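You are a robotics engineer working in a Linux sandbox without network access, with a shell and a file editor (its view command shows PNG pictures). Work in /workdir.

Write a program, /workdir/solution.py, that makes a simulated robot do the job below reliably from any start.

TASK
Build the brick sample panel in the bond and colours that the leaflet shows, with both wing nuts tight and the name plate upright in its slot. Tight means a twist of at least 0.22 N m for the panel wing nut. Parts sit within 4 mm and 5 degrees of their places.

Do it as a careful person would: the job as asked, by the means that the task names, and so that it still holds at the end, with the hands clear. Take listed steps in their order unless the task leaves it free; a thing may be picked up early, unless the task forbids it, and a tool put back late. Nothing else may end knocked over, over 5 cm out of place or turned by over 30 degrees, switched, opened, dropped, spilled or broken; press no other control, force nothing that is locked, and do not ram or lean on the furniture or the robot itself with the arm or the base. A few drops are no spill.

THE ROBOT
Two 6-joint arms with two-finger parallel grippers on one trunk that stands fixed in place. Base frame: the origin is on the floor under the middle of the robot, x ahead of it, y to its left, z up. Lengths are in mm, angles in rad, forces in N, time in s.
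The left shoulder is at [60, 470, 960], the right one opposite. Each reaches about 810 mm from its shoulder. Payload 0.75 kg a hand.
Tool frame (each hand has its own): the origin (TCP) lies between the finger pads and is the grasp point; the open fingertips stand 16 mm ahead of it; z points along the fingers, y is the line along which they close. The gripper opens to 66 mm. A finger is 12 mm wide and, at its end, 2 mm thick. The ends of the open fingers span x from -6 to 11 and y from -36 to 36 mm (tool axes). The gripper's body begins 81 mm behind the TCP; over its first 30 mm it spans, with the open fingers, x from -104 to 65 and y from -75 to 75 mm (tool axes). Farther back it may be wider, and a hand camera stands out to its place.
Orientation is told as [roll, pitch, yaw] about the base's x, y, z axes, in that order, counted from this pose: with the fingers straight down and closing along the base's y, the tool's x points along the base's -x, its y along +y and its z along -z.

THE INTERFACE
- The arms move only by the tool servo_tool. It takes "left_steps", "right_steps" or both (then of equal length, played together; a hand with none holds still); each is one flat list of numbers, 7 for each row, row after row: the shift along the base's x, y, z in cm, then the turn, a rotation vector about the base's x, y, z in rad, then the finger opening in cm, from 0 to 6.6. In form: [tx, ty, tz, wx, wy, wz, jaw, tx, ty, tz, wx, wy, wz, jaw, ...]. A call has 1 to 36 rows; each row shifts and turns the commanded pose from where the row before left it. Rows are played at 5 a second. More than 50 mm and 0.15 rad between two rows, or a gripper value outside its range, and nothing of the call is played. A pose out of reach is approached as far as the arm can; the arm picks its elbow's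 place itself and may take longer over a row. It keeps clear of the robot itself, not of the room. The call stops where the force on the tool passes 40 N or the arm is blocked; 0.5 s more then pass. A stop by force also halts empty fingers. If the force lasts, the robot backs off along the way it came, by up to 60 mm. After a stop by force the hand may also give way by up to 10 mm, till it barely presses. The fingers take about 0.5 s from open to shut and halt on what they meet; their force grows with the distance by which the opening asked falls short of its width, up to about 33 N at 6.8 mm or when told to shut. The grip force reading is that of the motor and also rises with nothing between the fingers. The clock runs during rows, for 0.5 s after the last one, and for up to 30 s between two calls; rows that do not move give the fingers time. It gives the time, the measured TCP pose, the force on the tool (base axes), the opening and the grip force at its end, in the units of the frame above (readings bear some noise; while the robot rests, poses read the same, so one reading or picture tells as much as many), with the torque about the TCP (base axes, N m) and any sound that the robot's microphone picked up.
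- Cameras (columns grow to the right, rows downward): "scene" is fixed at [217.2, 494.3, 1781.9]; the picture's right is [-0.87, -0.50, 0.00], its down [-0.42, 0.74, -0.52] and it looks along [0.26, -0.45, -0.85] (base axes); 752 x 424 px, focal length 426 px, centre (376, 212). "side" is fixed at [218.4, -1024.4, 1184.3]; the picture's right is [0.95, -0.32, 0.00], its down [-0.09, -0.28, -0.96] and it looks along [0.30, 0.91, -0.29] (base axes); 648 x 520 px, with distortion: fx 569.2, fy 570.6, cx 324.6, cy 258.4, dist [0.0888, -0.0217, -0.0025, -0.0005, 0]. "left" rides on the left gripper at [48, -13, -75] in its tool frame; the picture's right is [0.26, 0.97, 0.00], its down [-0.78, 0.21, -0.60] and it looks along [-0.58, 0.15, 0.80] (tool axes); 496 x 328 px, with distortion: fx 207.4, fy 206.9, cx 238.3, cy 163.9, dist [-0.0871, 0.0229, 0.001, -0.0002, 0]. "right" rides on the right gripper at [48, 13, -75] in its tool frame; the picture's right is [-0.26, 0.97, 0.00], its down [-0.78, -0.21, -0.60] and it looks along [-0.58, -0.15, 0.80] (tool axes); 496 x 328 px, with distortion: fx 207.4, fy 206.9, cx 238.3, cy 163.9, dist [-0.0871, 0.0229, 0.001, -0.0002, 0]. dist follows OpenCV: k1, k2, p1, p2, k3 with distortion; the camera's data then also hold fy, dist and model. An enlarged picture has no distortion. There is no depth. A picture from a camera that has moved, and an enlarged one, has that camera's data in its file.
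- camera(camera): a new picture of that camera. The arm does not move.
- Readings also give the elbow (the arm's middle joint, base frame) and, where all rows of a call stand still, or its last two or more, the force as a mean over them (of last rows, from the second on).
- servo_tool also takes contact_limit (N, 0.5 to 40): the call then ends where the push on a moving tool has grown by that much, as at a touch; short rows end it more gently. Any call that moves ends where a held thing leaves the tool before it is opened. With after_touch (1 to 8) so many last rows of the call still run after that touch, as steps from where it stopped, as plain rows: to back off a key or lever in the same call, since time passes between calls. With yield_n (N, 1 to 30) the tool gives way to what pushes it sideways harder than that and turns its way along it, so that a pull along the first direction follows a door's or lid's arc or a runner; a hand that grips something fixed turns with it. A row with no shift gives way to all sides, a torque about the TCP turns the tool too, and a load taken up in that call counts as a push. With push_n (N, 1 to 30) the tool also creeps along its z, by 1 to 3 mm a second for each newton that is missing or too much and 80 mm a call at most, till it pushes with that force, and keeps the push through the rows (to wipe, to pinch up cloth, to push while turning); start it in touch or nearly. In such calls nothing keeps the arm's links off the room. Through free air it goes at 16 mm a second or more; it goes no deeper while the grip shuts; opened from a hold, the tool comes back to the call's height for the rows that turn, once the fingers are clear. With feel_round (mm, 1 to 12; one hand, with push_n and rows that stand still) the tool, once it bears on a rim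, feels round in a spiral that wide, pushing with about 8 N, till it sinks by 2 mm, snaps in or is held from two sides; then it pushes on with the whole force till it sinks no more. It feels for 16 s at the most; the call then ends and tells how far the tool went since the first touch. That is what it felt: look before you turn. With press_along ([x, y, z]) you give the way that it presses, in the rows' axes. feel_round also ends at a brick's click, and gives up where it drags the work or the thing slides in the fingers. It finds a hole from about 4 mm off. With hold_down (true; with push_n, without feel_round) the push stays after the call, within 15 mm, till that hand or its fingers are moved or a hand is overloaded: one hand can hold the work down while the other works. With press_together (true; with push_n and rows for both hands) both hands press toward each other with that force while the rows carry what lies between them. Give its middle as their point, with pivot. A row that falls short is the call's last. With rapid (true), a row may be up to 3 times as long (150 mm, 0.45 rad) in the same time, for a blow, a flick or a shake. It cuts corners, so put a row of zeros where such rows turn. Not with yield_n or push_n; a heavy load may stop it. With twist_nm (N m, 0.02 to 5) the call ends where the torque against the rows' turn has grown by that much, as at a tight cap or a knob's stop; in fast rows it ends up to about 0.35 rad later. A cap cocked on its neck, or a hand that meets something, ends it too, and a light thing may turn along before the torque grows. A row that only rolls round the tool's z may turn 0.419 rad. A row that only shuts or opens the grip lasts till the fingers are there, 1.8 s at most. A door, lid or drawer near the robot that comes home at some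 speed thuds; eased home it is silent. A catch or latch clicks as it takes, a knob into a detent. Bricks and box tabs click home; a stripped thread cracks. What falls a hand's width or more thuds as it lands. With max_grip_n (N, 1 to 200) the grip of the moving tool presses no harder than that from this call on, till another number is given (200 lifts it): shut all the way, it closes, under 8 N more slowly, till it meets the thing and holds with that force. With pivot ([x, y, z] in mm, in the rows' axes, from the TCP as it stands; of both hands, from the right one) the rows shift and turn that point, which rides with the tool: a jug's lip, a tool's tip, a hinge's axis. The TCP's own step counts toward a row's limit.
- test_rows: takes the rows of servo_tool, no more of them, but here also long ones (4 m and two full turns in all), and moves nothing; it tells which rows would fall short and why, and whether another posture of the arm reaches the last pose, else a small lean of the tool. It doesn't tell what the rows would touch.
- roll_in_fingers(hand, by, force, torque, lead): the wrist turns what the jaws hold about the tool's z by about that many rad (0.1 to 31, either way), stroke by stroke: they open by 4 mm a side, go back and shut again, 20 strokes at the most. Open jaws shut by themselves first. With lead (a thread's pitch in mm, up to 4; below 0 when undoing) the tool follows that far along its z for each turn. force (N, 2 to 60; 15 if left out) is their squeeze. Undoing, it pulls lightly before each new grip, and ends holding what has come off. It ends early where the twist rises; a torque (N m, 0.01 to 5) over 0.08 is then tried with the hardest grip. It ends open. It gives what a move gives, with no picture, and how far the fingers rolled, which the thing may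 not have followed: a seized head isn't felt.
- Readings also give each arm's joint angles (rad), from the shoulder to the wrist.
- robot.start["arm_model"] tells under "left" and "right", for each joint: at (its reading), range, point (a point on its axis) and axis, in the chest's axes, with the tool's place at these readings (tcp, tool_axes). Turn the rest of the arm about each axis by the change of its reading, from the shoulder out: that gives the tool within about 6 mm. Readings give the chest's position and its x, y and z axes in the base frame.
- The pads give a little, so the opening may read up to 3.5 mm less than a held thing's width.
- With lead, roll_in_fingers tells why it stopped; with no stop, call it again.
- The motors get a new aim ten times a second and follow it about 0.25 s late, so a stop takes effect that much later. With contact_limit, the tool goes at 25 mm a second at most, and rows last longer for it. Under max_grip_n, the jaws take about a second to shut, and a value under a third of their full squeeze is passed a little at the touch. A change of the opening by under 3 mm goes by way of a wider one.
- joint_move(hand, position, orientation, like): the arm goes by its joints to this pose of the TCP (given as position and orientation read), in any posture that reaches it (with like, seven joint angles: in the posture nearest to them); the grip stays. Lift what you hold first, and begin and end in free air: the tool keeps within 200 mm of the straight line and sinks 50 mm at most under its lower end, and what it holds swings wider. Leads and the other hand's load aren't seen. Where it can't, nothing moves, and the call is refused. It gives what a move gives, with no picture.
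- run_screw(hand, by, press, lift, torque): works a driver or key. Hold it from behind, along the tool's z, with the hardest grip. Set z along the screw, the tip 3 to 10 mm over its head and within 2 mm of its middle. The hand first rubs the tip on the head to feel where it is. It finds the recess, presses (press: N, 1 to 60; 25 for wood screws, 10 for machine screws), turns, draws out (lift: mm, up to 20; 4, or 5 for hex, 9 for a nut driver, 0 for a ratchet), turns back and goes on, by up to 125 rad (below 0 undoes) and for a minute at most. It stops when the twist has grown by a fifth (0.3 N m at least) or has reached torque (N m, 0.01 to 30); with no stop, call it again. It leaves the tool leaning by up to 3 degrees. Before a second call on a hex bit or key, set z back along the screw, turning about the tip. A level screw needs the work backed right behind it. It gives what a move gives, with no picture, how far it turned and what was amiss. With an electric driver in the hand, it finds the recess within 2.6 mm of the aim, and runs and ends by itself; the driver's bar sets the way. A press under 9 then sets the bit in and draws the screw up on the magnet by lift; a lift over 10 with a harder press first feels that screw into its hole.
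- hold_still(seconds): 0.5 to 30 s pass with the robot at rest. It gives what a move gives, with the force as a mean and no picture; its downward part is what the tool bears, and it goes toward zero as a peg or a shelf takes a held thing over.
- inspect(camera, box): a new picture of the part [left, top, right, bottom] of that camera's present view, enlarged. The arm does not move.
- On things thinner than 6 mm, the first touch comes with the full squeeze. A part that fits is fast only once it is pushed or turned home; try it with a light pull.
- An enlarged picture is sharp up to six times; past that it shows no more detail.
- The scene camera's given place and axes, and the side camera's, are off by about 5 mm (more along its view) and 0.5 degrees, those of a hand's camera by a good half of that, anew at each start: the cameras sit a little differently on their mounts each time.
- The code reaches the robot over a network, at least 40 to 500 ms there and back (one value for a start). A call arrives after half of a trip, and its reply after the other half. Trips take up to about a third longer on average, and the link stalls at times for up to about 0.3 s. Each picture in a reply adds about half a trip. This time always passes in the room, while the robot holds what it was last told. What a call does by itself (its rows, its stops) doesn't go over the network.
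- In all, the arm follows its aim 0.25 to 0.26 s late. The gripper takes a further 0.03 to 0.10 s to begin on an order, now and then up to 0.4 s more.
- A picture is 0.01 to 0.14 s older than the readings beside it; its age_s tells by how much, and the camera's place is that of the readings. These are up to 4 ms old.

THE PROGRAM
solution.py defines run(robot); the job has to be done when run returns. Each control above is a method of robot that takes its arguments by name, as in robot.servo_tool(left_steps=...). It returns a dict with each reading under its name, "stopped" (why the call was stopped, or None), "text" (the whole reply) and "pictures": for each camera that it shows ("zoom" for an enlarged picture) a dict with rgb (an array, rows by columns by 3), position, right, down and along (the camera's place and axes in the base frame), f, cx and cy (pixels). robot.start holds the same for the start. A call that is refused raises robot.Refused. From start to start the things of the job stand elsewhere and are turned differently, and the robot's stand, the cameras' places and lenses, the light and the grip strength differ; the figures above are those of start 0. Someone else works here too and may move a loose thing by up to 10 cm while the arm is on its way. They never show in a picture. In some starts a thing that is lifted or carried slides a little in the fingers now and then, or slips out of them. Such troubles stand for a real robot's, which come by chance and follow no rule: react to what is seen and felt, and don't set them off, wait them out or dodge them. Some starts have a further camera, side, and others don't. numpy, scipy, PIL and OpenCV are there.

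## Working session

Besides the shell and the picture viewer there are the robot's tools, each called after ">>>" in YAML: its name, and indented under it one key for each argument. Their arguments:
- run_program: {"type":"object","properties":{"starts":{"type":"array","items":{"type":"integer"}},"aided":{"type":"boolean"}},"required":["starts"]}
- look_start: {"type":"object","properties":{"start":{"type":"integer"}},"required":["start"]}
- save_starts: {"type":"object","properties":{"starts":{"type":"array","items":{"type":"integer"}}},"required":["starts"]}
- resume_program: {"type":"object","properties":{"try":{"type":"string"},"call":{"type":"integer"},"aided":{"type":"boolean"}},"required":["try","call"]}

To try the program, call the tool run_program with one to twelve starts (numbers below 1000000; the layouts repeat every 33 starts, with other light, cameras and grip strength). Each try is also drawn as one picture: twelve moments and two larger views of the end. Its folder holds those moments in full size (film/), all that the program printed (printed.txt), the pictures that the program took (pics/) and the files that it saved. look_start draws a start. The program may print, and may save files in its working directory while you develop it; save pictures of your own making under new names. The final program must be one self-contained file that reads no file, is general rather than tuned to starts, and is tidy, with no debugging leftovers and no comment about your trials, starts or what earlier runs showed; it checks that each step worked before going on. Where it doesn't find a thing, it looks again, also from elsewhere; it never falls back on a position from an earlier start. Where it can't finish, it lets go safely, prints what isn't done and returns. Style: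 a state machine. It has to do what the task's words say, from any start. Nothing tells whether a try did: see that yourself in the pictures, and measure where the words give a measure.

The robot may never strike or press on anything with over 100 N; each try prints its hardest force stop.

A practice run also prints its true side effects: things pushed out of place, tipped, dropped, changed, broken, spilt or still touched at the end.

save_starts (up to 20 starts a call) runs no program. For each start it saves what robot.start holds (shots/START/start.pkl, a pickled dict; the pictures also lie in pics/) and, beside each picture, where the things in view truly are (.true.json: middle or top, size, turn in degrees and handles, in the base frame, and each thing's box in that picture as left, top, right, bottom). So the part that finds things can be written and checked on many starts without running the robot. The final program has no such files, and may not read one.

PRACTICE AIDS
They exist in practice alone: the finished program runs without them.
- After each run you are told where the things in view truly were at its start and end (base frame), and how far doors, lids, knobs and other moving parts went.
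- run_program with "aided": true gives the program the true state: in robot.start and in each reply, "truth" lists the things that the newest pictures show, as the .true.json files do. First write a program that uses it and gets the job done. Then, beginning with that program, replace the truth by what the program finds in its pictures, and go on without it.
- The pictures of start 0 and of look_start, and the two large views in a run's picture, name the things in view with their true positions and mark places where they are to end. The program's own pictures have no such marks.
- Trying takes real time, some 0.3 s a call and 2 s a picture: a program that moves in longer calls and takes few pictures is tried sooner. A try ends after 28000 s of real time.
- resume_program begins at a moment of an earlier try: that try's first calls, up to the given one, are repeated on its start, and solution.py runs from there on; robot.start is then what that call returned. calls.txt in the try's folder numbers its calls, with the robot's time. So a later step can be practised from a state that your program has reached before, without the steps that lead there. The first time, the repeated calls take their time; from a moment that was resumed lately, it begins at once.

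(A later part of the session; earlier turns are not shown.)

```bash
cd /workdir && cat src/50_hand.py src/60_moves.py
```

```text
# An arm with its gripper
ARM_DOUBT=DEG*np.r_[1.1,0.7,0.9,2.5,1.6,3.5,0.03,0.08,0.3,0.4,0.4,0.25,0.25,0.25]
POSTURE_DOUBT=DEG*np.array([0.07,0.09,0.11,0.2,0.2,0.25])
OPEN,SHOULDER_LIFTS=66.,11.9
DROOP=np.array([0,0.0029,0.0011,0.01,0.008,0.008])
SAG=np.array([0,0.006,0.005,0.025,0.012,0.02])
STICKING=np.array([0.0021,0.002,0.0015,0.0025,0.004,0.002])
STICKING_PER_NM=np.array([0,0.0018,0.0013,0.005,0.002,0])
JOINT_MARGIN=np.array([0,0.03,0.09,0.1,0.1,0.1])
LEVERS,TURN_COSTS=np.array([700,700,500,250,280,200]),np.array([600,600,450,270,270,250])
LIMBS=np.vstack([np.linspace([1,0,0],[0,1,0],5)[2:],np.linspace([0,1,0],[0,0,1],9)[1:]])
def room_between(balls,others):
    """The least distance between two sets of balls."""
    squares=(balls[:,:3]**2).sum(1)[:,None]+(others[:,:3]**2).sum(1)-2*balls[:,:3]@others[:,:3].T
    return (np.sqrt(np.abs(squares))-balls[:,3:]-others[:,3]).min()

class Hand:
    """Moves are given as true tool poses; the joints' errors and their friction are allowed for here."""
    def __init__(self,world,name):
        self.world,self.name,self.side=world,name,SIDE[name]
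        self.stand=Body(world,'stand',np.eye(4),doubt_of(1,0.08)); self.stand.offset=frame(p=shoulder(self.side))
        self.slot=world.reserve(np.r_[ARM_DOUBT,POSTURE_DOUBT])
        self.camera=Body(world,'camera',camera_mount(self.side),doubt_of(2.7,0.28),self)
        self.fingers=[Body(world,'finger '+sign,np.eye(4),None,self) for sign in '-+']; self.body=Body(world,'gripper',np.eye(4),None,self)
        self.load,self.jaw,self.aim,self.seen_at=0.,OPEN,self.q,self.q
        self.lag=np.tile([0.,1.,1.,1.],(6,1)); self.lag_cov=np.tile(np.diag([0.002,0.2,0.3,0.2])**2,(6,1,1)); self.known=None
    def reading(self,key): return self.world.readings[self.name+'_'+key]
    @property
    def q(self): return np.delete(np.array(self.reading('joint angles'),float),2)
    @property
    def wrist(self): return 1 if self.reading('joint angles')[5]>0 else -1
    @property
    def gap(self): return self.reading('finger_gap')
    @property
    def held(self): return next((thing for thing in self.world.things if thing.parent is self),None)
    def free(self): return self.held is None and abs(self.gap-self.jaw)<1
    def error_terms(self,q):
        """The joints' errors are offsets, give under load, play and a part that changes with the posture."""
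        torque=gravity(self.side,q,self.load)
        return np.hstack([np.eye(6),np.diag(torque-[0,7.5,3.8,0,0,0])[:,1:],np.diag(np.tanh(torque/0.05))[:,3:],np.eye(6)])
    def pose_at(self,q):
        return self.stand.pose@shifted(chain(self.side,q+self.error_terms(q)@self.world.mean[self.slot])[0],-shoulder(self.side))
    @property
    def pose(self):
        key=(self.world.readings['time'],self.load,self.world.mean[self.stand.slot.start:self.slot.stop].tobytes())
        if self.known is None or self.known[0]!=key: self.known=key,self.pose_at(self.q)
        return self.known[1]
    def jacobian(self):
        terms=self.error_terms(self.q); _,directions,points=chain(self.side,self.q+terms@self.world.mean[self.slot])
        J=self.stand.jacobian(); J[:,self.slot]=np.hstack([np.cross(points,directions),directions]).T@terms
        return J
    def drift(self):
        """Lets the part of the errors that changes with the posture fade after a move."""
        moved=np.abs(self.q-self.seen_at).max(); keep=np.exp(-moved/0.3); self.seen_at=self.q
        self.world.forget(slice(self.slot.stop-6,self.slot.stop),keep,np.sqrt(POSTURE_DOUBT**2*(1-keep**2)+(0.04*DEG)**2*(moved>0)))
    def parts(self):
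        for finger,k in zip(self.fingers,(-1,1)): finger.offset=frame(p=k*self.gap/2*EY)
        points=chain(self.side,self.q)[2]
        limbs=[Body(self.world,'limb',frame(axes(b-a,np.cross(b-a,EZ)+1e-6*EY),a)) for a,b in (points[1:3],points[2:4])]
        return self.fingers+[self.body]+limbs
    def joints_for(self,T):
        """The joint readings at which the tool is truly at T, or None if it cannot get there."""
        nominal=shifted(inverse(self.stand.pose)@T,shoulder(self.side)); exact=joint_angles(self.side,nominal,self.wrist)
        if np.isnan(exact).any(): return None
        q=exact-self.error_terms(exact)@self.world.mean[self.slot]; q=exact-self.error_terms(q)@self.world.mean[self.slot]
        return q if self.allows(q) else None
    def allows(self,q,margin=0): return (q>JOINT_LOW[self.wrist]+margin).all() and (q<JOINT_HIGH[self.wrist]-margin).all()
    def filling(self,gap=None,bare=False):
        """A function from the joint readings to balls (x, y, z, radius) that fill the arm and, unless bare, what it holds."""
        held=None if bare else self.held; gap=self.gap if held is not None else self.jaw if gap is None else gap
        own=[self.body.shape.balls]+[finger.shape.balls+[0,k*gap/2,0,0] for finger,k in zip(self.fingers,(-1,1))]
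        if held is not None: own.append(np.column_stack([apply(held.local,held.shape.balls[:,:3]),held.shape.balls[:,3]]))
        own=np.vstack(own); radii=np.r_[own[:,3],np.full(len(LIMBS),35)]; errors=self.error_terms(self.q)@self.world.mean[self.slot]
        def balls(q):
            T,_,points=chain(self.side,q+errors)
            return np.column_stack([np.vstack([apply(T,own[:,:3]),LIMBS@points[1:4]]),radii]).astype(np.float32)
        return balls
    def clearance(self,gap=None,ignore=(),alone=False,berth=0.):
        """A function from the joint readings to the room around the arm; alone leaves out the other arm and what is held."""
        planes,balls=self.world.obstacles([self.held,*ignore],berth),self.filling(gap,alone); other=self.other.filling()(self.other.q)
        normals,offsets=planes[:,:,:3].transpose(1,0,2).reshape(-1,3),planes[:,:,3].T.reshape(-1,1)
        def room(q):
            own=balls(q); outside=(normals@own[:,:3].T+offsets).reshape(MOST_PLANES,-1,len(own)).max(0)
            return min((outside-own[:,3]).min(),np.inf if alone else room_between(own,other))
        return room
    def room_at(self,poses,gap,ignore=(),margin=1.,berth=0.):
        """The least room around the bare arm at these tool poses; -inf if one is not well within reach."""
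        qs=[]
        for T in poses:
            q=self.joints_for(T)
            if q is None or not self.allows(q,margin*JOINT_MARGIN) or qs and np.abs(q-qs[-1]).max()>2: return -np.inf
            qs.append(q)
        return min(map(self.clearance(gap,ignore,True,berth),qs))
    @property
    def other(self): return self.world.hands['right' if self.side>0 else 'left']
    def lag_terms(self,q):
        """What makes a joint trail its aim: an offset, the arm's weight, the load and the friction."""
        own,loaded=gravity(self.side,q,0),gravity(self.side,q,self.load)
        return np.column_stack([np.ones(6),-DROOP*own,-SAG*(loaded-own),STICKING+STICKING_PER_NM*np.abs(loaded)])
    def friction(self,q):
        """How far each joint's aim must lead it: a part that holds the weight and a part for the direction."""
        terms=self.lag_terms(q)*self.lag; return terms[:,:3].sum(1),terms[:,3]
    def without_shoulder(self,q,wanted,levers):
        """Joint readings, with the shoulder as in q, that bring the held thing near a pose; its turns count with these levers."""
        weights=np.r_[1,1,1,levers]
        for _ in range(3):
            T,directions,points=chain(self.side,q); T=T@self.held.local
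            J=(np.hstack([np.cross(directions,T[:3,3]-points),directions])*weights).T*[1,0,1,1,1,1]
            q=q+np.linalg.lstsq(J,difference(T,wanted)*weights,rcond=None)[0]
        return np.clip(q,JOINT_LOW[self.wrist],JOINT_HIGH[self.wrist])
    def overloaded(self,q,margin=0.): return self.held is not None and gravity(self.side,q,self.load)[1]>SHOULDER_LIFTS-margin
    def liftable(self,qs):
        """Far out with a heavy load the shoulder holds but does not lift; the other joints make up for a little of that."""
        last=self.q
        for q in qs:
            if 0<last[1]-q[1]<0.08 and self.overloaded(last):
                q=self.without_shoulder(np.r_[q[0],last[1],q[2:]],chain(self.side,q)[0]@self.held.local,(120,120,120))
            last=q
            yield q
    def aims(self,qs):
        """The aims that take the joints through these readings against their friction, and the joints' last directions."""
        aims,last,direction=[],self.q,None
        for q in qs:
            hold,stick=self.friction(q)
            if direction is None: direction=np.clip((self.aim-last-hold)/stick,-0.5,0.5)
            moving=np.abs(q-last)>0.0012; direction=np.where(moving,np.sign(q-last),direction)
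            if not aims: aims.append(last+hold+0.8*direction*stick)
            last=np.where(moving,q,last); aims.append(last+hold+direction*stick)
        return aims,direction
    def rows(self,aims,jaws):
        rows,A=[],chain(self.side,self.aim)[0]
        for aim,jaw in zip(aims,jaws):
            B=chain(self.side,aim)[0]; d=difference(A,B); count=int(max(1,np.ceil(norm(d[:3])/49.5),np.ceil(norm(d[3:])/0.149))); A=B
            rows+=[[float(v) for v in np.r_[d[:3]/10/count,d[3:]/count,np.clip(jaw,0,OPEN)/10]]]*count
        return rows
    def send(self,aims,jaws,**options):
        """Plays aims; returns why the robot stopped or fell short, or None."""
        rows=self.rows(aims,jaws); self.aim,self.jaw=aims[-1],jaws[-1]
        for first in range(0,len(rows),36):
            reply=self.world.call('servo_tool',**{self.name+'_steps':sum(rows[first:first+36],[])},**options)
            why=reply['stopped'] or next((key for key in reply if 'out of reach' in key),None)
            if why:
                self.take_over(); self.other.take_over()
                return why
        return None
    def play(self,qs,jaw=None,touch=False,landing=False,**options):
        """Takes the joints through these readings; unless the tool is to touch something, the result teaches the friction."""
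        start=self.q; aims,direction=self.aims(qs if landing else list(self.liftable(qs))); jaws=np.broadcast_to(self.jaw if jaw is None else jaw,len(qs))
        why=self.send(aims,np.r_[self.jaw if np.ndim(jaw) else jaws[0],jaws],**options)
        dbg.played(self,start,qs,direction,touch,why)
        if why and 'force' in why and not touch: raise Trouble(f'the {self.name} hand has met something')
        if not why and not touch: self.learn_friction(start,direction)
        return why
    def learn_friction(self,start,direction):
        terms=self.lag_terms(self.q); terms[:,3]*=direction; miss=self.aim-self.q-(terms*self.lag).sum(1)
        self.lag_cov+=np.diag([0.0004+0.001*min(1,np.abs(self.q-start).max()),0.005,0.01,0.01])**2
        for j in np.nonzero(np.abs(direction)==1)[0]:
            if abs(self.q[j]-start[j])>0.001 or miss[j]*direction[j]>0:
                P=self.lag_cov[j]; gain=P@terms[j]/(terms[j]@P@terms[j]+0.002**2)
                self.lag[j]+=gain*np.clip(miss[j],-0.012,0.012); self.lag_cov[j]=P-np.outer(gain,terms[j]@P)
    def path(self,poses,step=30,turn=0.12):
        """Joint readings along straight lines through these poses."""
        qs,A=[self.q],self.pose
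        for B in poses:
            for T in between(A,B,step,turn):
                q=self.joints_for(T)
                if q is None or np.abs(q-qs[-1]).max()>1.5: raise Trouble(f'the {self.name} hand cannot reach a pose')
                qs+=list(np.linspace(qs[-1],q,int(np.abs(q-qs[-1]).max()/0.2)+2)[1:])
            A=B
        return qs[1:]
    def move(self,*poses,step=30,turn=0.12,**options): return self.play(self.path(poses,step,turn),**options)
    def sweep(self,corners,step):
        """Rows along straight lines in joint space, with a soft start and end."""
        marks=[0.]
        for a,b in zip(corners,corners[1:]):
            shift,turn=2*norm(difference(chain(self.side,0.75*a+0.25*b)[0],chain(self.side,0.25*a+0.75*b)[0]).reshape(2,3))
            marks.append(marks[-1]+max(np.abs(b-a).max()/0.17,shift/step,turn/0.135,1e-3))
        t=np.cumsum(np.r_[0.5,np.ones(int(marks[-1])),0.5]); t*=marks[-1]/t[-1]
        return list(np.column_stack([np.interp(t,marks,angles) for angles in np.array(corners).T]))
    def waypoints(self,start,goal):
        """Postures beside both ends, and then along the direct way with the tool raised, drawn back or moved toward its home."""
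        for q,x,y,z,size in itertools.product((start,goal),(-1,0),(-1,0,1),(0,1),(45,120)):
            if x or y or z: yield self.joints_for(shifted(self.pose_at(q),size*np.array([x,y,z])))
        random=np.random.default_rng(1)
        while True:
            T=self.pose_at(start+(goal-start)*np.clip(random.uniform(-0.4,1.4),0,1)); size=25+330*random.random()**2
            shift=random.uniform([-0.9,-0.6,-0.2],[0.3,0.6,1])*size+random.choice([0,0,random.random()])*(home(self)-T)[:3,3]
            yield self.joints_for(shifted(T,shift) if random.random()<0.85 else back(T,size))
    def route(self,goal,gap=None,ignore=()):
        """The corners of a short clear way to these joint readings, or None. Near its ends it may be as tight as they are."""
        room=self.clearance(gap,ignore); ends=[(chain(self.side,q)[0][:3,3],room(q)) for q in (self.q,goal)]
        def spare(q):
            here=chain(self.side,q)[0][:3,3]
            return room(q)-min(22,*(tight-2+0.15*math.dist(here,tip) for tip,tight in ends))
        def clear(a,b):
            length,unseen=np.abs(b-a)@LEVERS,[(0.,1.)]
            for low,high in unseen:
                if (high-low)*length>10:
                    middle=(low+high)/2; left=spare(a+(b-a)*middle); sure=(left+2)/length
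                    if left<0: return False
                    unseen+=[(low,middle-sure),(middle+sure,high)]
            return True
        if clear(self.q,goal): return [self.q,goal]
        nodes,checked,waypoints=[self.q,goal],{(0,1):False},self.waypoints(self.q,goal)
        for count in (60,200):
            nodes+=[q for q in itertools.islice(waypoints,count) if q is not None and spare(q)>0]
            costs=cdist(nodes*TURN_COSTS[None],nodes*TURN_COSTS[None])+60
            for leg in (leg for leg in checked if not checked[leg]): costs[leg]=costs[leg[::-1]]=0
            for _ in range(5*count):
                before,way=dijkstra(costs,indices=1,return_predecessors=True)[1],[0]
                if before[0]<0: break
                while way[-1]!=1: way.append(before[way[-1]])
                for leg in zip(way,way[1:]):
                    if leg not in checked: checked[leg]=clear(nodes[leg[0]],nodes[leg[1]])
                    if not checked[leg]:
                        costs[leg]=costs[leg[::-1]]=0; break
                else: return [nodes[number] for number in way]
        return None
    def travel(self,T,jaw=None,step=45,ignore=()):
        """Goes to a pose by a clear way; if there is none, the other hand, unless it holds something, goes home first."""
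        goal=self.joints_for(T)
        if goal is None: raise Trouble(f'the {self.name} hand cannot reach a pose')
        corners=self.route(goal,jaw,ignore)
        if corners is None and self.other.held is None and not at_home(self.other):
            self.other.follow(self.other.route(self.other.joints_for(home(self.other))),None,step); corners=self.route(goal,jaw,ignore)
        self.follow(corners,jaw,step)
    def follow(self,corners,jaw,step):
        if corners is None: raise Trouble(f'the {self.name} hand finds no clear way')
        why=self.play(self.sweep(corners,step),jaw)
        if why: raise Trouble(why)
        if self.load>0.1: self.come_to_rest()
        elif norm(self.pose[:3,3]-self.pose_at(corners[-1])[:3,3])>9: dbg.say('RESYNC',self.name); self.take_over(); self.play(corners[-1:])
    def come_to_rest(self):
        for _ in range(5):
            before=self.pose[:3,3]; self.world.call('hold_still',seconds=0.5)
            if norm(self.pose[:3,3]-before)<1: return
    def settle(self,target,points=((0,0,0),),tolerance=1.,tries=4):
        """Corrects the tool till these points of its frame lie within tolerance of where the target pose has them."""
        for _ in range(tries):
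            if (np.abs(apply(self.pose,points)-apply(target,points))<=tolerance).all(): return True
            self.move(target)
        return (np.abs(apply(self.pose,points)-apply(target,points))<=tolerance).all()
    def grip(self,jaw,rows=1,**options): return self.send([self.aim]*rows,[jaw]*rows,**options)
    def take_over(self):
        """Makes the robot's commanded pose known, by a joint move to the aims that hold the tool where it is."""
        self.aim=self.q+self.friction(self.q)[0]; T=chain(self.side,self.aim)[0]; angles=Rotation.from_matrix(T[:3,:3]@DOWN).as_euler('xyz')
        try: self.world.call('joint_move',hand=self.name,position=T[:3,3].tolist(),orientation=angles.tolist(),like=np.insert(self.aim,2,0).tolist())
        except self.world.robot.Refused: self.aim=self.q
# Poses and looks that the skills share
def pointing(azimuth,lean,roll=0.):
    """The tool's axes when it leans from straight down toward an azimuth; without roll it closes level, its camera below."""
    return rz(azimuth)@ry(-lean)@DOWN@rz(roll)
def tool_with(R,local,point):
    """The tool pose with axes R that has this point of the tool's frame at a point of the base frame."""
    return frame(R,point-R@np.array(local,float))
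def back(T,distance): return T@frame(p=-distance*EZ)
FINGERTIP=np.array([(TIP_X0+TIP_X1)/2,0,TIP_Z])
def shows(hand,T,points):
    """How badly a shut hand at tool pose T sees these points: the share that is hidden or near the picture's rim."""
    lens,eye=hand.world.lenses[hand.name],T@hand.camera.local
    around=(np.reshape(points,(-1,1,3))+np.vstack([10*np.eye(3),-10*np.eye(3)])).reshape(-1,3); rays=around-eye[:3,3]
    scene=[(finger.shape,T) for finger in hand.fingers]+[(body.shape,body.pose) for body in hand.world.things]
    hidden=cast(scene,eye[:3,3],rays)[0]<1-40/norm(rays)
    return np.mean(hidden|~lens.inside(lens.project(eye,around),20))
def viewpoint(hand,points,wish,keep_off,care=1):
    """A clear tool pose with the camera near the place wish and with a free view of these points; care weighs the view more."""
    random,options,rated,room=np.random.default_rng(2),[],[],hand.clearance(0)
    for _ in range(600*care):
        eye=wish+random.normal(0,random.uniform(5,60),3); sight=unit(np.reshape(points,(-1,3)).mean(0)-eye)
        R=pointing(np.arctan2(sight[1],sight[0])+random.normal(0,0.5),np.arccos(-sight[2])+random.normal(0,0.5),random.normal(0,0.5)+random.choice([0,1.57,-1.57]))
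        T=tool_with(R,hand.camera.local[:3,3],eye)
        q=hand.joints_for(T) if (R@hand.camera.local[:3,2])@sight>0.8 else None
        if q is not None: options.append((norm(eye-wish)/50+0.5*np.abs(q-hand.q).max()+2*max(0,0.35-q[4]),len(options),T,q))
    for cost,_,T,q in sorted(options):
        if rated and cost>min(rated)[0]: break
        cost+=6*care*shows(hand,T,points)
        if (not rated or cost<min(rated)[0]) and room(q)>25 and not in_the_way(hand,keep_off,q): rated.append((cost,len(rated),T))
    if not rated: raise Trouble(f'the {hand.name} hand finds no place to look from')
    return min(rated)[2]
def azimuth_to(hand,point):
    d=point-shoulder(hand.side); return np.arctan2(d[1],d[0])
def middle_of(thing): return apply(thing.pose,thing.shape.middle)
def home(hand): return frame(pointing(-0.5*hand.side,0.3,-hand.side*np.pi/2+0.5*hand.side),[330,350*hand.side,1030])
def parked(hand):
    """A pose in which the arm hides none of the table from the scene camera."""
    return frame(pointing(-0.8*hand.side,1.,0.6*hand.side),[185,170*hand.side,1035])
def at_home(hand): return norm(hand.pose[:3,3]-home(hand)[:3,3])<20
def in_the_way(hand,postures,q=None):
    own=hand.filling()(hand.q if q is None else q)
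    return any(room_between(own,balls)<30 for balls in postures)
def room_needed(hand,poses,bare=False): return [hand.filling(None,bare)(q) for q in map(hand.joints_for,poses) if q is not None]
def make_room(hand,poses):
    """Sends the other hand home if it is near these poses."""
    if in_the_way(hand.other,room_needed(hand,poses)): hand.other.travel(home(hand.other))
def relieve(hand):
    """Where the shoulder cannot lift its load, the wrist swings that toward the robot till it can, and the shoulder rises."""
    qs=[hand.q]
    while hand.overloaded(qs[-1],0.6) and len(qs)<18:
        wanted=shifted(chain(hand.side,qs[-1])[0]@hand.held.local,[-12,0,2])
        qs.append(hand.without_shoulder(qs[-1],wanted,(120,10,120)))
    if len(qs)>1 and not hand.overloaded(qs[-1]):
        if not at_home(hand.other): hand.other.travel(home(hand.other))
        hand.play(qs[1:]+[qs[-1]-[0,lift,0,0,0,0] for lift in np.linspace(0.02,0.25,10)],touch=True); dbg.state(hand,'relieved'); dbg.say(np.array(qs[-1]),gravity(hand.side,qs[-1],hand.load)[1])
def watch(hand,points,wish,keep_off):
    """Brings a hand's camera near the place wish, with a free view of these points, unless it is as good as there."""
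    if norm(hand.camera.pose[:3,3]-wish)>100 or hand.jaw or shows(hand,hand.pose,points)>0.15 or in_the_way(hand,keep_off):
        hand.travel(viewpoint(hand,points,wish,keep_off),0)
```

```bash
cd /workdir && cat src/65_handling.py src/68_step.py src/80_job.py
```

```text
# Picking things up, putting them down and passing them on. A grip is the tool's pose in the thing's frame.
LIFT,BERTH=70.,11.
MASS={'full':0.42,'half':0.21,'rail':0.25,'plate':0.03,'nut':0.03}
def top_grip(height,depth,tilt,camera_side,along=0.):
    """A grip that closes across a thing from above, tilted along it."""
    return tool_with(rx(tilt)@rz(-camera_side*np.pi/2)@DOWN,FINGERTIP,np.array([0,along,height-depth]))
def closing_axis(grip): return int(np.argmax(np.abs(grip[:3,1])*[2,1,1]))
def width_in(thing,grip): return (thing.shape.high-thing.shape.low)[closing_axis(grip)]
def skew_of(grip): return np.arccos(min(1,abs(grip[closing_axis(grip),1])))
def pad_cover(thing,grip):
    """The least and the greatest y, in the tool's frame, of what lies of a thing between the pads."""
    grid=np.meshgrid(*(np.linspace(a,b,int((b-a)/1.5)+2) for a,b in zip(thing.shape.low,thing.shape.high)),sparse=True)
    x,y,z=(sum(row[axis]*grid[axis] for axis in range(3))+row[3] for row in inverse(grip)[:3])
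    covered=y[(z<TIP_Z+2)&(np.abs(x-FINGERTIP[0])<7.4+0.17*(TIP_Z-z))]
    return (covered.min(),covered.max()) if len(covered) else (0.,0.)
def jaw_for(thing,grip):
    if skew_of(grip)<4*DEG: return min(OPEN,width_in(thing,grip)+14)
    return min(OPEN,2*np.abs(pad_cover(thing,grip)).max()+8)
def pad_doubt(grip,shift,turn):
    """The doubt of a held thing that may have slid along the pads and turned on them by so much."""
    across=np.arange(3)==closing_axis(grip)
    return doubt_of(np.where(across,0.3,shift),np.where(across,turn,0.7))
def shut_on(hand,thing,grip):
    """Shuts the fingers on a thing, which rides with the hand from now on; the pads square it up as far as friction lets them."""
    hand.grip(0); dbg.state(hand,'shut')
    width,skew=width_in(thing,grip),skew_of(grip)
    if not 0.85*width-2<hand.gap<(width+20*np.sin(skew))/np.cos(skew)+2.5: raise Trouble(f'the {thing.kind} is not between the fingers')
    local=inverse(hand.pose)@thing.pose; normal=local[:3,closing_axis(grip)]*np.sign(local[1,closing_axis(grip)])
    turn=unit(np.cross(normal,EY))*np.arccos(min(1,normal[1])); poses=[]
    far_edge=apply(local,thing.shape.high*[1,0,1]+apply(grip,FINGERTIP)*EY)
    for part in np.linspace(1,0,1 if skew<4*DEG or width<5 else 2+int(skew/(8*DEG))):
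        held=turned(local,rotation(part*turn),far_edge)
        poses.append(shifted(held,-np.mean(pad_cover(thing,inverse(held)))*EY))
    thing.put(hand.pose@poses[0],pad_doubt(grip,1.2+10*skew,1.2),hand); hand.load=MASS[family(thing.kind)]
    return poses
def has_lost(hand): return hand.held is not None and hand.gap<0.4*width_in(hand.held,inverse(hand.held.local))
def let_go(hand,pose,doubt,parent=None):
    hand.held.put(pose,doubt,parent); hand.load=0.
def room_to_pick(hand,thing,pose,grip,lift=LIFT):
    T=pose@grip; return hand.room_at([T,back(T,30),back(T,60),shifted(T,lift*EZ)],jaw_for(thing,grip),[thing],berth=BERTH)
def rated_grips(hand,thing,pose,grips):
    """Those of the grips in which a thing can be picked up from a pose, with their costs; the best first."""
    rooms=[room_to_pick(hand,thing,pose,grip) for grip in grips]
    return sorted([(0.5*rank-min(room,2),grip) for rank,(room,grip) in enumerate(zip(rooms,grips)) if room>-4],key=lambda rated:rated[0])
def skew_grip(hand,thing):
    """For a thing that is too far or too hemmed in for a square grip: the least skew one that hooks its far top edge, or None."""
    high,mass=thing.shape.high,MASS[family(thing.kind)]; aside=min(high[1]-6,15/mass)
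    def grip_of(v,camera_side):
        tilt,tip,twist,along=v; R=rz(twist)@ry(-tip)@top_grip(0,0,tilt,camera_side)[:3,:3]
        grip=tool_with(R,FINGERTIP-(8+max(0,high[2]/8-10*tip))*EZ,high*[1,0,1]+along*EY)
        return grip@frame(p=np.mean(pad_cover(thing,grip))*EY)
    def cost(v,camera_side):
        grip=grip_of(v,camera_side); T=thing.pose@grip; beyond=norm(back(T,WRIST_TO_TCP)[:3,3]-shoulder(hand.side))-592
        room=hand.room_at([T,back(T,35)],jaw_for(thing,grip),[thing],0.3,BERTH) if beyond<8 else -np.inf
        return 0.1*np.arccos(abs(grip[0,1]))/DEG+0.05*mass*abs(v[3])+0.1*abs(v[0])+0.2*max(0,beyond)-np.clip(room,-30,4)
    limits=[(-1.1,1.1),(0,0.95),np.array([-1,1])*min(0.5,26/high[1]),(-aside,aside)]
    found=[(differential_evolution(cost,limits,(side,),maxiter=22,popsize=9,seed=1,polish=False),side) for side in (1,-1)]
    best,side=min(found,key=lambda result:result[0].fun); dbg.say('skew',best.x*[57,57,57,1],side,best.fun)
    return grip_of(best.x,side) if best.fun<8 else None
def pick(hand,thing,grip,way_out=()):
    """Picks a thing up; way_out holds shifts that first free it from where it sits."""
    world=hand.world
    def target(distance=0): return back(thing.pose@grip,distance)
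    make_room(hand,[target(),target(80)]); dbg.say('pick',thing.kind,hand.name,thing.pose[:3,3],'z',grip[:3,2],'skew',skew_of(grip)/DEG)
    hand.travel(target(60),jaw_for(thing,grip)); confirm(hand,thing); dbg.true(thing,'seen')
    hand.move(target(30),step=25); world.look(hand.name); hand.settle(target(30),tolerance=1.2)
    hand.move(target(),step=15); hand.settle(target(),tolerance=1.5,tries=1); dbg.say('miss',difference(target(),hand.pose)[:3])
    poses=shut_on(hand,thing,grip)
    if way_out: hand.move(*(shifted(hand.pose,shift) for shift in way_out),step=5,touch=True); dbg.state(hand,'out')
    for _ in range(3):
        why=hand.move(lifted(hand) if skew_of(grip)<25*DEG else back(hand.pose,60),step=20)
        if has_lost(hand): raise Trouble(f'the {thing.kind} has left the fingers')
        if not why: break
    else: raise Trouble(why)
    if len(poses)>1:
        views={hand.name:world.picture(hand.name),'scene':world.picture('scene',middle_of(thing),2*thing.shape.high[1]+80)}
        world.locate(thing,[hand.pose@pose for pose in poses],doubt_of((2,2,4),4),views); dbg.true(thing,'skew held'); dbg.say('skew',skew_of(inverse(thing.local))/DEG,thing.match)
def lifted(hand):
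    """The tool's pose straight above, or a little nearer where the arm would be stretched too far."""
    toward=unit((shoulder(hand.side)-hand.pose[:3,3])*[1,1,0])
    poses=[shifted(hand.pose,LIFT*EZ+nearer*toward) for nearer in range(0,30,3)]
    return next((T for T in poses if (q:=hand.joints_for(T)) is not None and hand.allows(q,JOINT_MARGIN/2)),poses[-1])
def confirm(hand,thing):
    """Makes sure, from the hand that hovers over it and if need be from the scene camera, that a thing still is where it was.
    A thing that a survey has found again at the same place is believed."""
    world,was=hand.world,middle_of(thing); view=world.picture(hand.name); reach=dict(full=100,half=60,plate=30,nut=12,rail=0)[family(thing.kind)]
    world.locate(thing,slides(thing.pose,reach),lying(1.5,0.7,thing.pose),{hand.name:view})
    if resize(world,hand.name,view,thing) or norm(middle_of(thing)-was)>25: raise Trouble(f'the {thing.kind} is not as it was seen')
    hue=hue_of(view,hand.camera.pose,world.scene(),world.things.index(thing)); dbg.say('confirm',thing.match,hue)
    if thing.match>(0.15 if hue in (None,hue_due(thing.kind)) else 0.3): return
    world.look('scene',middle_of(thing),2*thing.shape.high[1]+80); dbg.say('second look',thing.match)
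    if (thing.match or 0)<0.33 and not any(norm(was-spot)<12 for spot in world.missed):
        world.things.remove(thing); world.missed.append(was)
        raise Trouble(f'the {thing.kind} is not where it was')
def is_free(planes,thing,pose,room):
    """Whether a thing in this pose would have so much room to the solids with these planes."""
    balls=thing.shape.balls; outside=(planes[:,:,:3]@apply(pose,balls[:,:3]).T+planes[:,:,3:]).max(1)
    return (outside-balls[:,3]).min()>room
def free_spots(hand,thing,yaw=0.):
    """Poses in which a thing would stand on the table clear of all others, those between the arms first."""
    world=hand.world; planes=world.obstacles([thing,world.table]); edge=apply(world.table.pose,world.table.shape.low)[0]
    spots=sorted(itertools.product(edge+np.arange(30+thing.shape.high[1]*abs(np.sin(yaw)),270,10),range(-400,381,20)),key=lambda spot:np.hypot(spot[0]-400,spot[1]))
    return (pose for pose in (place(x,y,TABLE_Z,yaw) for x,y in spots) if is_free(planes,thing,pose,14))
def can_put(hand,thing,grip,spot):
    return hand.room_at([spot@grip,back(spot@grip,50),shifted(spot@grip,40*EZ)],jaw_for(thing,grip),[thing],berth=BERTH)>-2
def put_down(hand,spot):
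    world,thing=hand.world,hand.held
    def at(height): return shifted(spot,height*EZ)@inverse(thing.local)
    make_room(hand,[at(0),at(80)]); hand.travel(at(25),step=25); thing.loosen(pad_doubt(inverse(thing.local),2,2))
    world.look(hand.name); world.look('scene',spot[:3,3],1.2*thing.shape.high[1]*2+100); dbg.true(thing,'to put')
    hand.settle(at(12),tolerance=1.5,tries=2); hand.move(at(2),at(-2.5),step=6,touch=True)
    jaw=jaw_for(thing,inverse(thing.local)); let_go(hand,place(*thing.pose[:2,3],TABLE_Z,yaw_of(thing.pose)),lying(2,1))
    hand.grip(jaw); hand.move(back(hand.pose,50),step=20,touch=True); world.look(hand.name); dbg.true(thing,'put')
def set_aside(hand,suits):
    """Puts the held thing down on a free spot, if it can be on one that suits. A rail held from the front goes down edge first."""
    thing=hand.held; grip=inverse(thing.local); rest=frame(ry(70*DEG),21*EZ) if thing.kind=='rail' and grip[0,2]>0.8 else np.eye(4)
    spots=(spot@rest for yaw in (0,0.5,-0.5,1,-1,1.5,-1.5) for spot in free_spots(hand,thing,yaw))
    spots=list(itertools.islice((spot for spot in spots if can_put(hand,thing,grip,spot)),60))
    if not spots: raise Trouble(f'there is no place to put the {thing.kind} down')
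    put_down(hand,next(filter(suits,spots),spots[0]))
def fetch(hand,things,grips,any_grips):
    """Gets one of the things into a hand in one of the grips. If none lies right for that, one is first set down where it does."""
    for tries_left in (3,2,1,0):
        ways=[(*rated,thing) for thing in things for rated in rated_grips(hand,thing,thing.pose,grips)]
        if ways:
            _,grip,thing=min(ways,key=lambda way:way[0])
            pick(hand,thing,grip)
            return thing
        if tries_left:
            giver,thing,grip=way_to_bring(hand.world,things,any_grips); pick(giver,thing,grip)
            set_aside(giver,lambda spot:rated_grips(hand,thing,spot,grips))
            if giver is not hand: giver.travel(home(giver))
    raise Trouble(f'no {things[0].kind} comes within reach of the {hand.name} hand')
def way_to_bring(world,things,any_grips):
    """A hand, one of the things and a grip with which it can be brought to a free spot between the arms."""
    pairs=sorted(itertools.product(world.hands.values(),things),key=lambda pair:norm(pair[1].pose[:3,3]-shoulder(pair[0].side)))
    for hand,thing in pairs:
        spots=list(itertools.islice(free_spots(hand,thing),3))
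        for _,grip in rated_grips(hand,thing,thing.pose,any_grips(hand)):
            if any(can_put(hand,thing,grip,spot) for spot in spots): return hand,thing,grip
    for hand,thing in pairs[:2]:
        grip=skew_grip(hand,thing)
        if grip is not None: return hand,thing,grip
    raise Trouble(f'no {things[0].kind} can be reached')
def hand_over(giver,spot,grip):
    """The giver shows what it holds at the pose spot, and the other hand takes it in this grip."""
    world,taker,thing=giver.world,giver.other,giver.held; given=inverse(thing.local)
    def target(distance=0): return back(thing.pose@grip,distance)
    jaw=jaw_for(thing,grip)+12; taker.travel(back(spot@grip,110),jaw); giver.travel(spot@given); taker.move(target(70)); thing.loosen(pad_doubt(given,2,1.5))
    world.look(giver.name); world.look(taker.name); world.look('scene',middle_of(thing),2*thing.shape.high[1]+60); dbg.true(thing,'shown')
    taker.move(target(35)); world.look(taker.name); taker.settle(target(35),tolerance=1.2)
    taker.move(target(),step=15); taker.settle(target(),tolerance=1.5,tries=2); dbg.say('miss',difference(target(),taker.pose)[:3]); world.look(giver.name)
    shut_on(taker,thing,grip); giver.load=0.; thing.loosen(doubt_of(0.5,1.2))
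    giver.grip(jaw_for(thing,given)+5); giver.move(back(giver.pose,60),step=20); world.look(giver.name); world.look(taker.name); dbg.true(thing,'taken')
# What all steps of the job have in common
class Step:
    """A part is fetched, fitted and checked; one that does not sit right is mended."""
    def __init__(self,world,kind,name):
        self.world,self.kind,self.name=world,kind,name
        self.hand=self.part=None; self.mends=self.troubles=0; self.below,self.thuds=[],np.inf
    def stock(self):
        things=loose(self.world,[self.kind])
        if not things: raise Trouble(f'no {self.kind} is found')
        return things
    def look(self):
        """Looks at the part's place with the other hand's camera, enlarged, and with the own; the better match counts."""
        self.world.look(self.hand.other.name,*self.focus()); match=self.part.match or 0
        self.world.look(self.hand.name); self.part.match=max(match,self.part.match or 0)
    def look_again(self):
        """Looks at the fitted part from another side."""
        watcher,middle=self.hand.other,self.focus()[0]
        watcher.travel(viewpoint(watcher,middle,middle+[-200,70*watcher.side,90],[]),0)
        self.part.loosen(doubt_of(3,(2,8,2))); self.look()
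    def find(self):
        """Looks for the fitted part. One that is not seen near its place, or only faintly after a thud, is forgotten."""
        least_match=0.5 if self.world.thuds>self.thuds else 0.3
        self.look(); dbg.true(self.part,'fitted'); dbg.say('rel',self.misfit()[0],self.misfit()[1]/DEG,self.part.match)
        if self.part.match<least_match or not self.sits(*self.misfit()): self.look_again(); dbg.say('rel again',self.misfit()[0],self.misfit()[1]/DEG,self.part.match)
        if self.part.match<least_match: self.forget()
    def check(self):
        self.find()
        return self.sits(*self.misfit())
    def sits(self,shift,turn): return norm(shift)<3.5 and norm(turn)<4*DEG
    def forget(self):
        self.world.things.remove(self.part)
        raise Trouble(f'{self.name} is not in its place')
    def misfit(self):
        """How far the middle of the part is from its place, and how far the part is turned."""
        seat=self.seat(); turn=difference(seat,self.part.pose)[3:]
        return middle_of(self.part)-apply(seat,self.part.shape.middle),turn
    def passable(self):
        """Whether the part is within the job's limits, though it did not pass the stricter check."""
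        shift,turn=self.misfit()
        return norm(shift)<4.5 and norm(turn)<5.5*DEG
    def mend(self): """Without a remedy of its own, a step is only checked again."""
# The job as a state machine
def panel_steps(world):
    for course,kinds in enumerate(COURSES):
        slips=[SlipStep(world,course,number) for number in range(len(kinds))]
        yield from slips+[RailStep(world,course,slips)]

class Job:
    """Each state is a method that returns the next state. A trouble in any state leads to recover."""
    def __init__(self,robot):
        self.world=world=World(robot); self.troubles=0
        self.steps=[*panel_steps(world),PlateStep(world),NutStep(world,'right'),NutStep(world,'left')]
    @property
    def step(self): return self.steps[0]
    def run(self):
        state=self.start
        while state is not None:
            try: dbg.say('STATE',state.__name__,self.steps and self.step.name); state=state()
            except (Trouble,self.world.robot.Refused) as trouble:
                print(f'Trouble: {trouble}'); dbg.trouble(self); state=self.after_trouble(state)
        for step in self.steps: print(f'Not done: {step.name}')
    def after_trouble(self,state):
        if state in (self.give_up,self.finish): return self.finish if state==self.give_up else None
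        self.troubles+=1; self.step.troubles+=1
        return self.recover if self.step.troubles<=4 and self.troubles<=12 else self.give_up
    def start(self):
        for hand in self.world.hands.values():
            self.world.learn(hand.name,self.world.lenses[hand.name],hand.fingers); hand.take_over()
        return self.survey
    def survey(self):
        Survey(self.world).run()
        return self.choose
    def choose(self):
        if not self.steps: return self.finish
        part=self.step.part
        if part not in self.world.things: return self.review if self.step.below else self.fetch
        return self.check if part.parent is self.world.base else self.fit if part.parent is self.step.hand else self.fetch
    def review(self):
        """Before a rail goes on, looks whether its slips still stand, and takes up again the step of one that does not."""
        self.world.look('scene',*self.step.focus()); dbg.say('review',*[step.part.match for step in self.step.below])
        doubtful=[step for step in self.step.below if step.part.match is not None and step.part.match<0.18]
        self.step.below=[]; self.steps[:0]=doubtful
        return self.choose
    def fetch(self):
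        self.step.fetch()
        return self.fit
    def fit(self):
        self.step.fit()
        return self.check
    def check(self):
        if not self.step.check():
            if self.step.mends<2: return self.mend
            if not self.step.passable(): return self.give_up
        self.steps.pop(0); dbg.mark(self.world)
        return self.choose
    def mend(self):
        self.step.mends+=1; self.step.mend()
        return self.check
    def recover(self):
        """Keeps a part that is still held for fitting, for another try; else clears the hands and looks over the table."""
        for hand in self.world.hands.values(): drop_lost(hand); relieve(hand)
        step=self.step
        if step.part is not None and step.part.parent in (step.hand,self.world.base) and step.part in self.world.things: return self.choose
        for hand in self.world.hands.values(): clear(hand)
        return self.survey
    def give_up(self):
        for hand in self.world.hands.values(): drop_lost(hand); relieve(hand); clear(hand)
        return self.finish
    def finish(self):
        for hand in self.world.hands.values(): hand.travel(home(hand))
        return None

def drop_lost(hand):
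    """Forgets a thing that has left the fingers."""
    if has_lost(hand): hand.world.things.remove(hand.held); hand.load=0.; hand.grip(10)
def clear(hand):
    """Leaves a hand empty, a little back from where it was and with its wrist bent the usual way."""
    if hand.held is not None: set_aside(hand,lambda spot:True)
    elif hand.jaw==0 and hand.gap>1.5: hand.grip(hand.gap+14)
    if hand.clearance()(hand.q)<10: hand.move(back(hand.pose,40),step=15,touch=True)
    bend_wrist(hand,1,None)
def run(robot): Job(robot).run()
```

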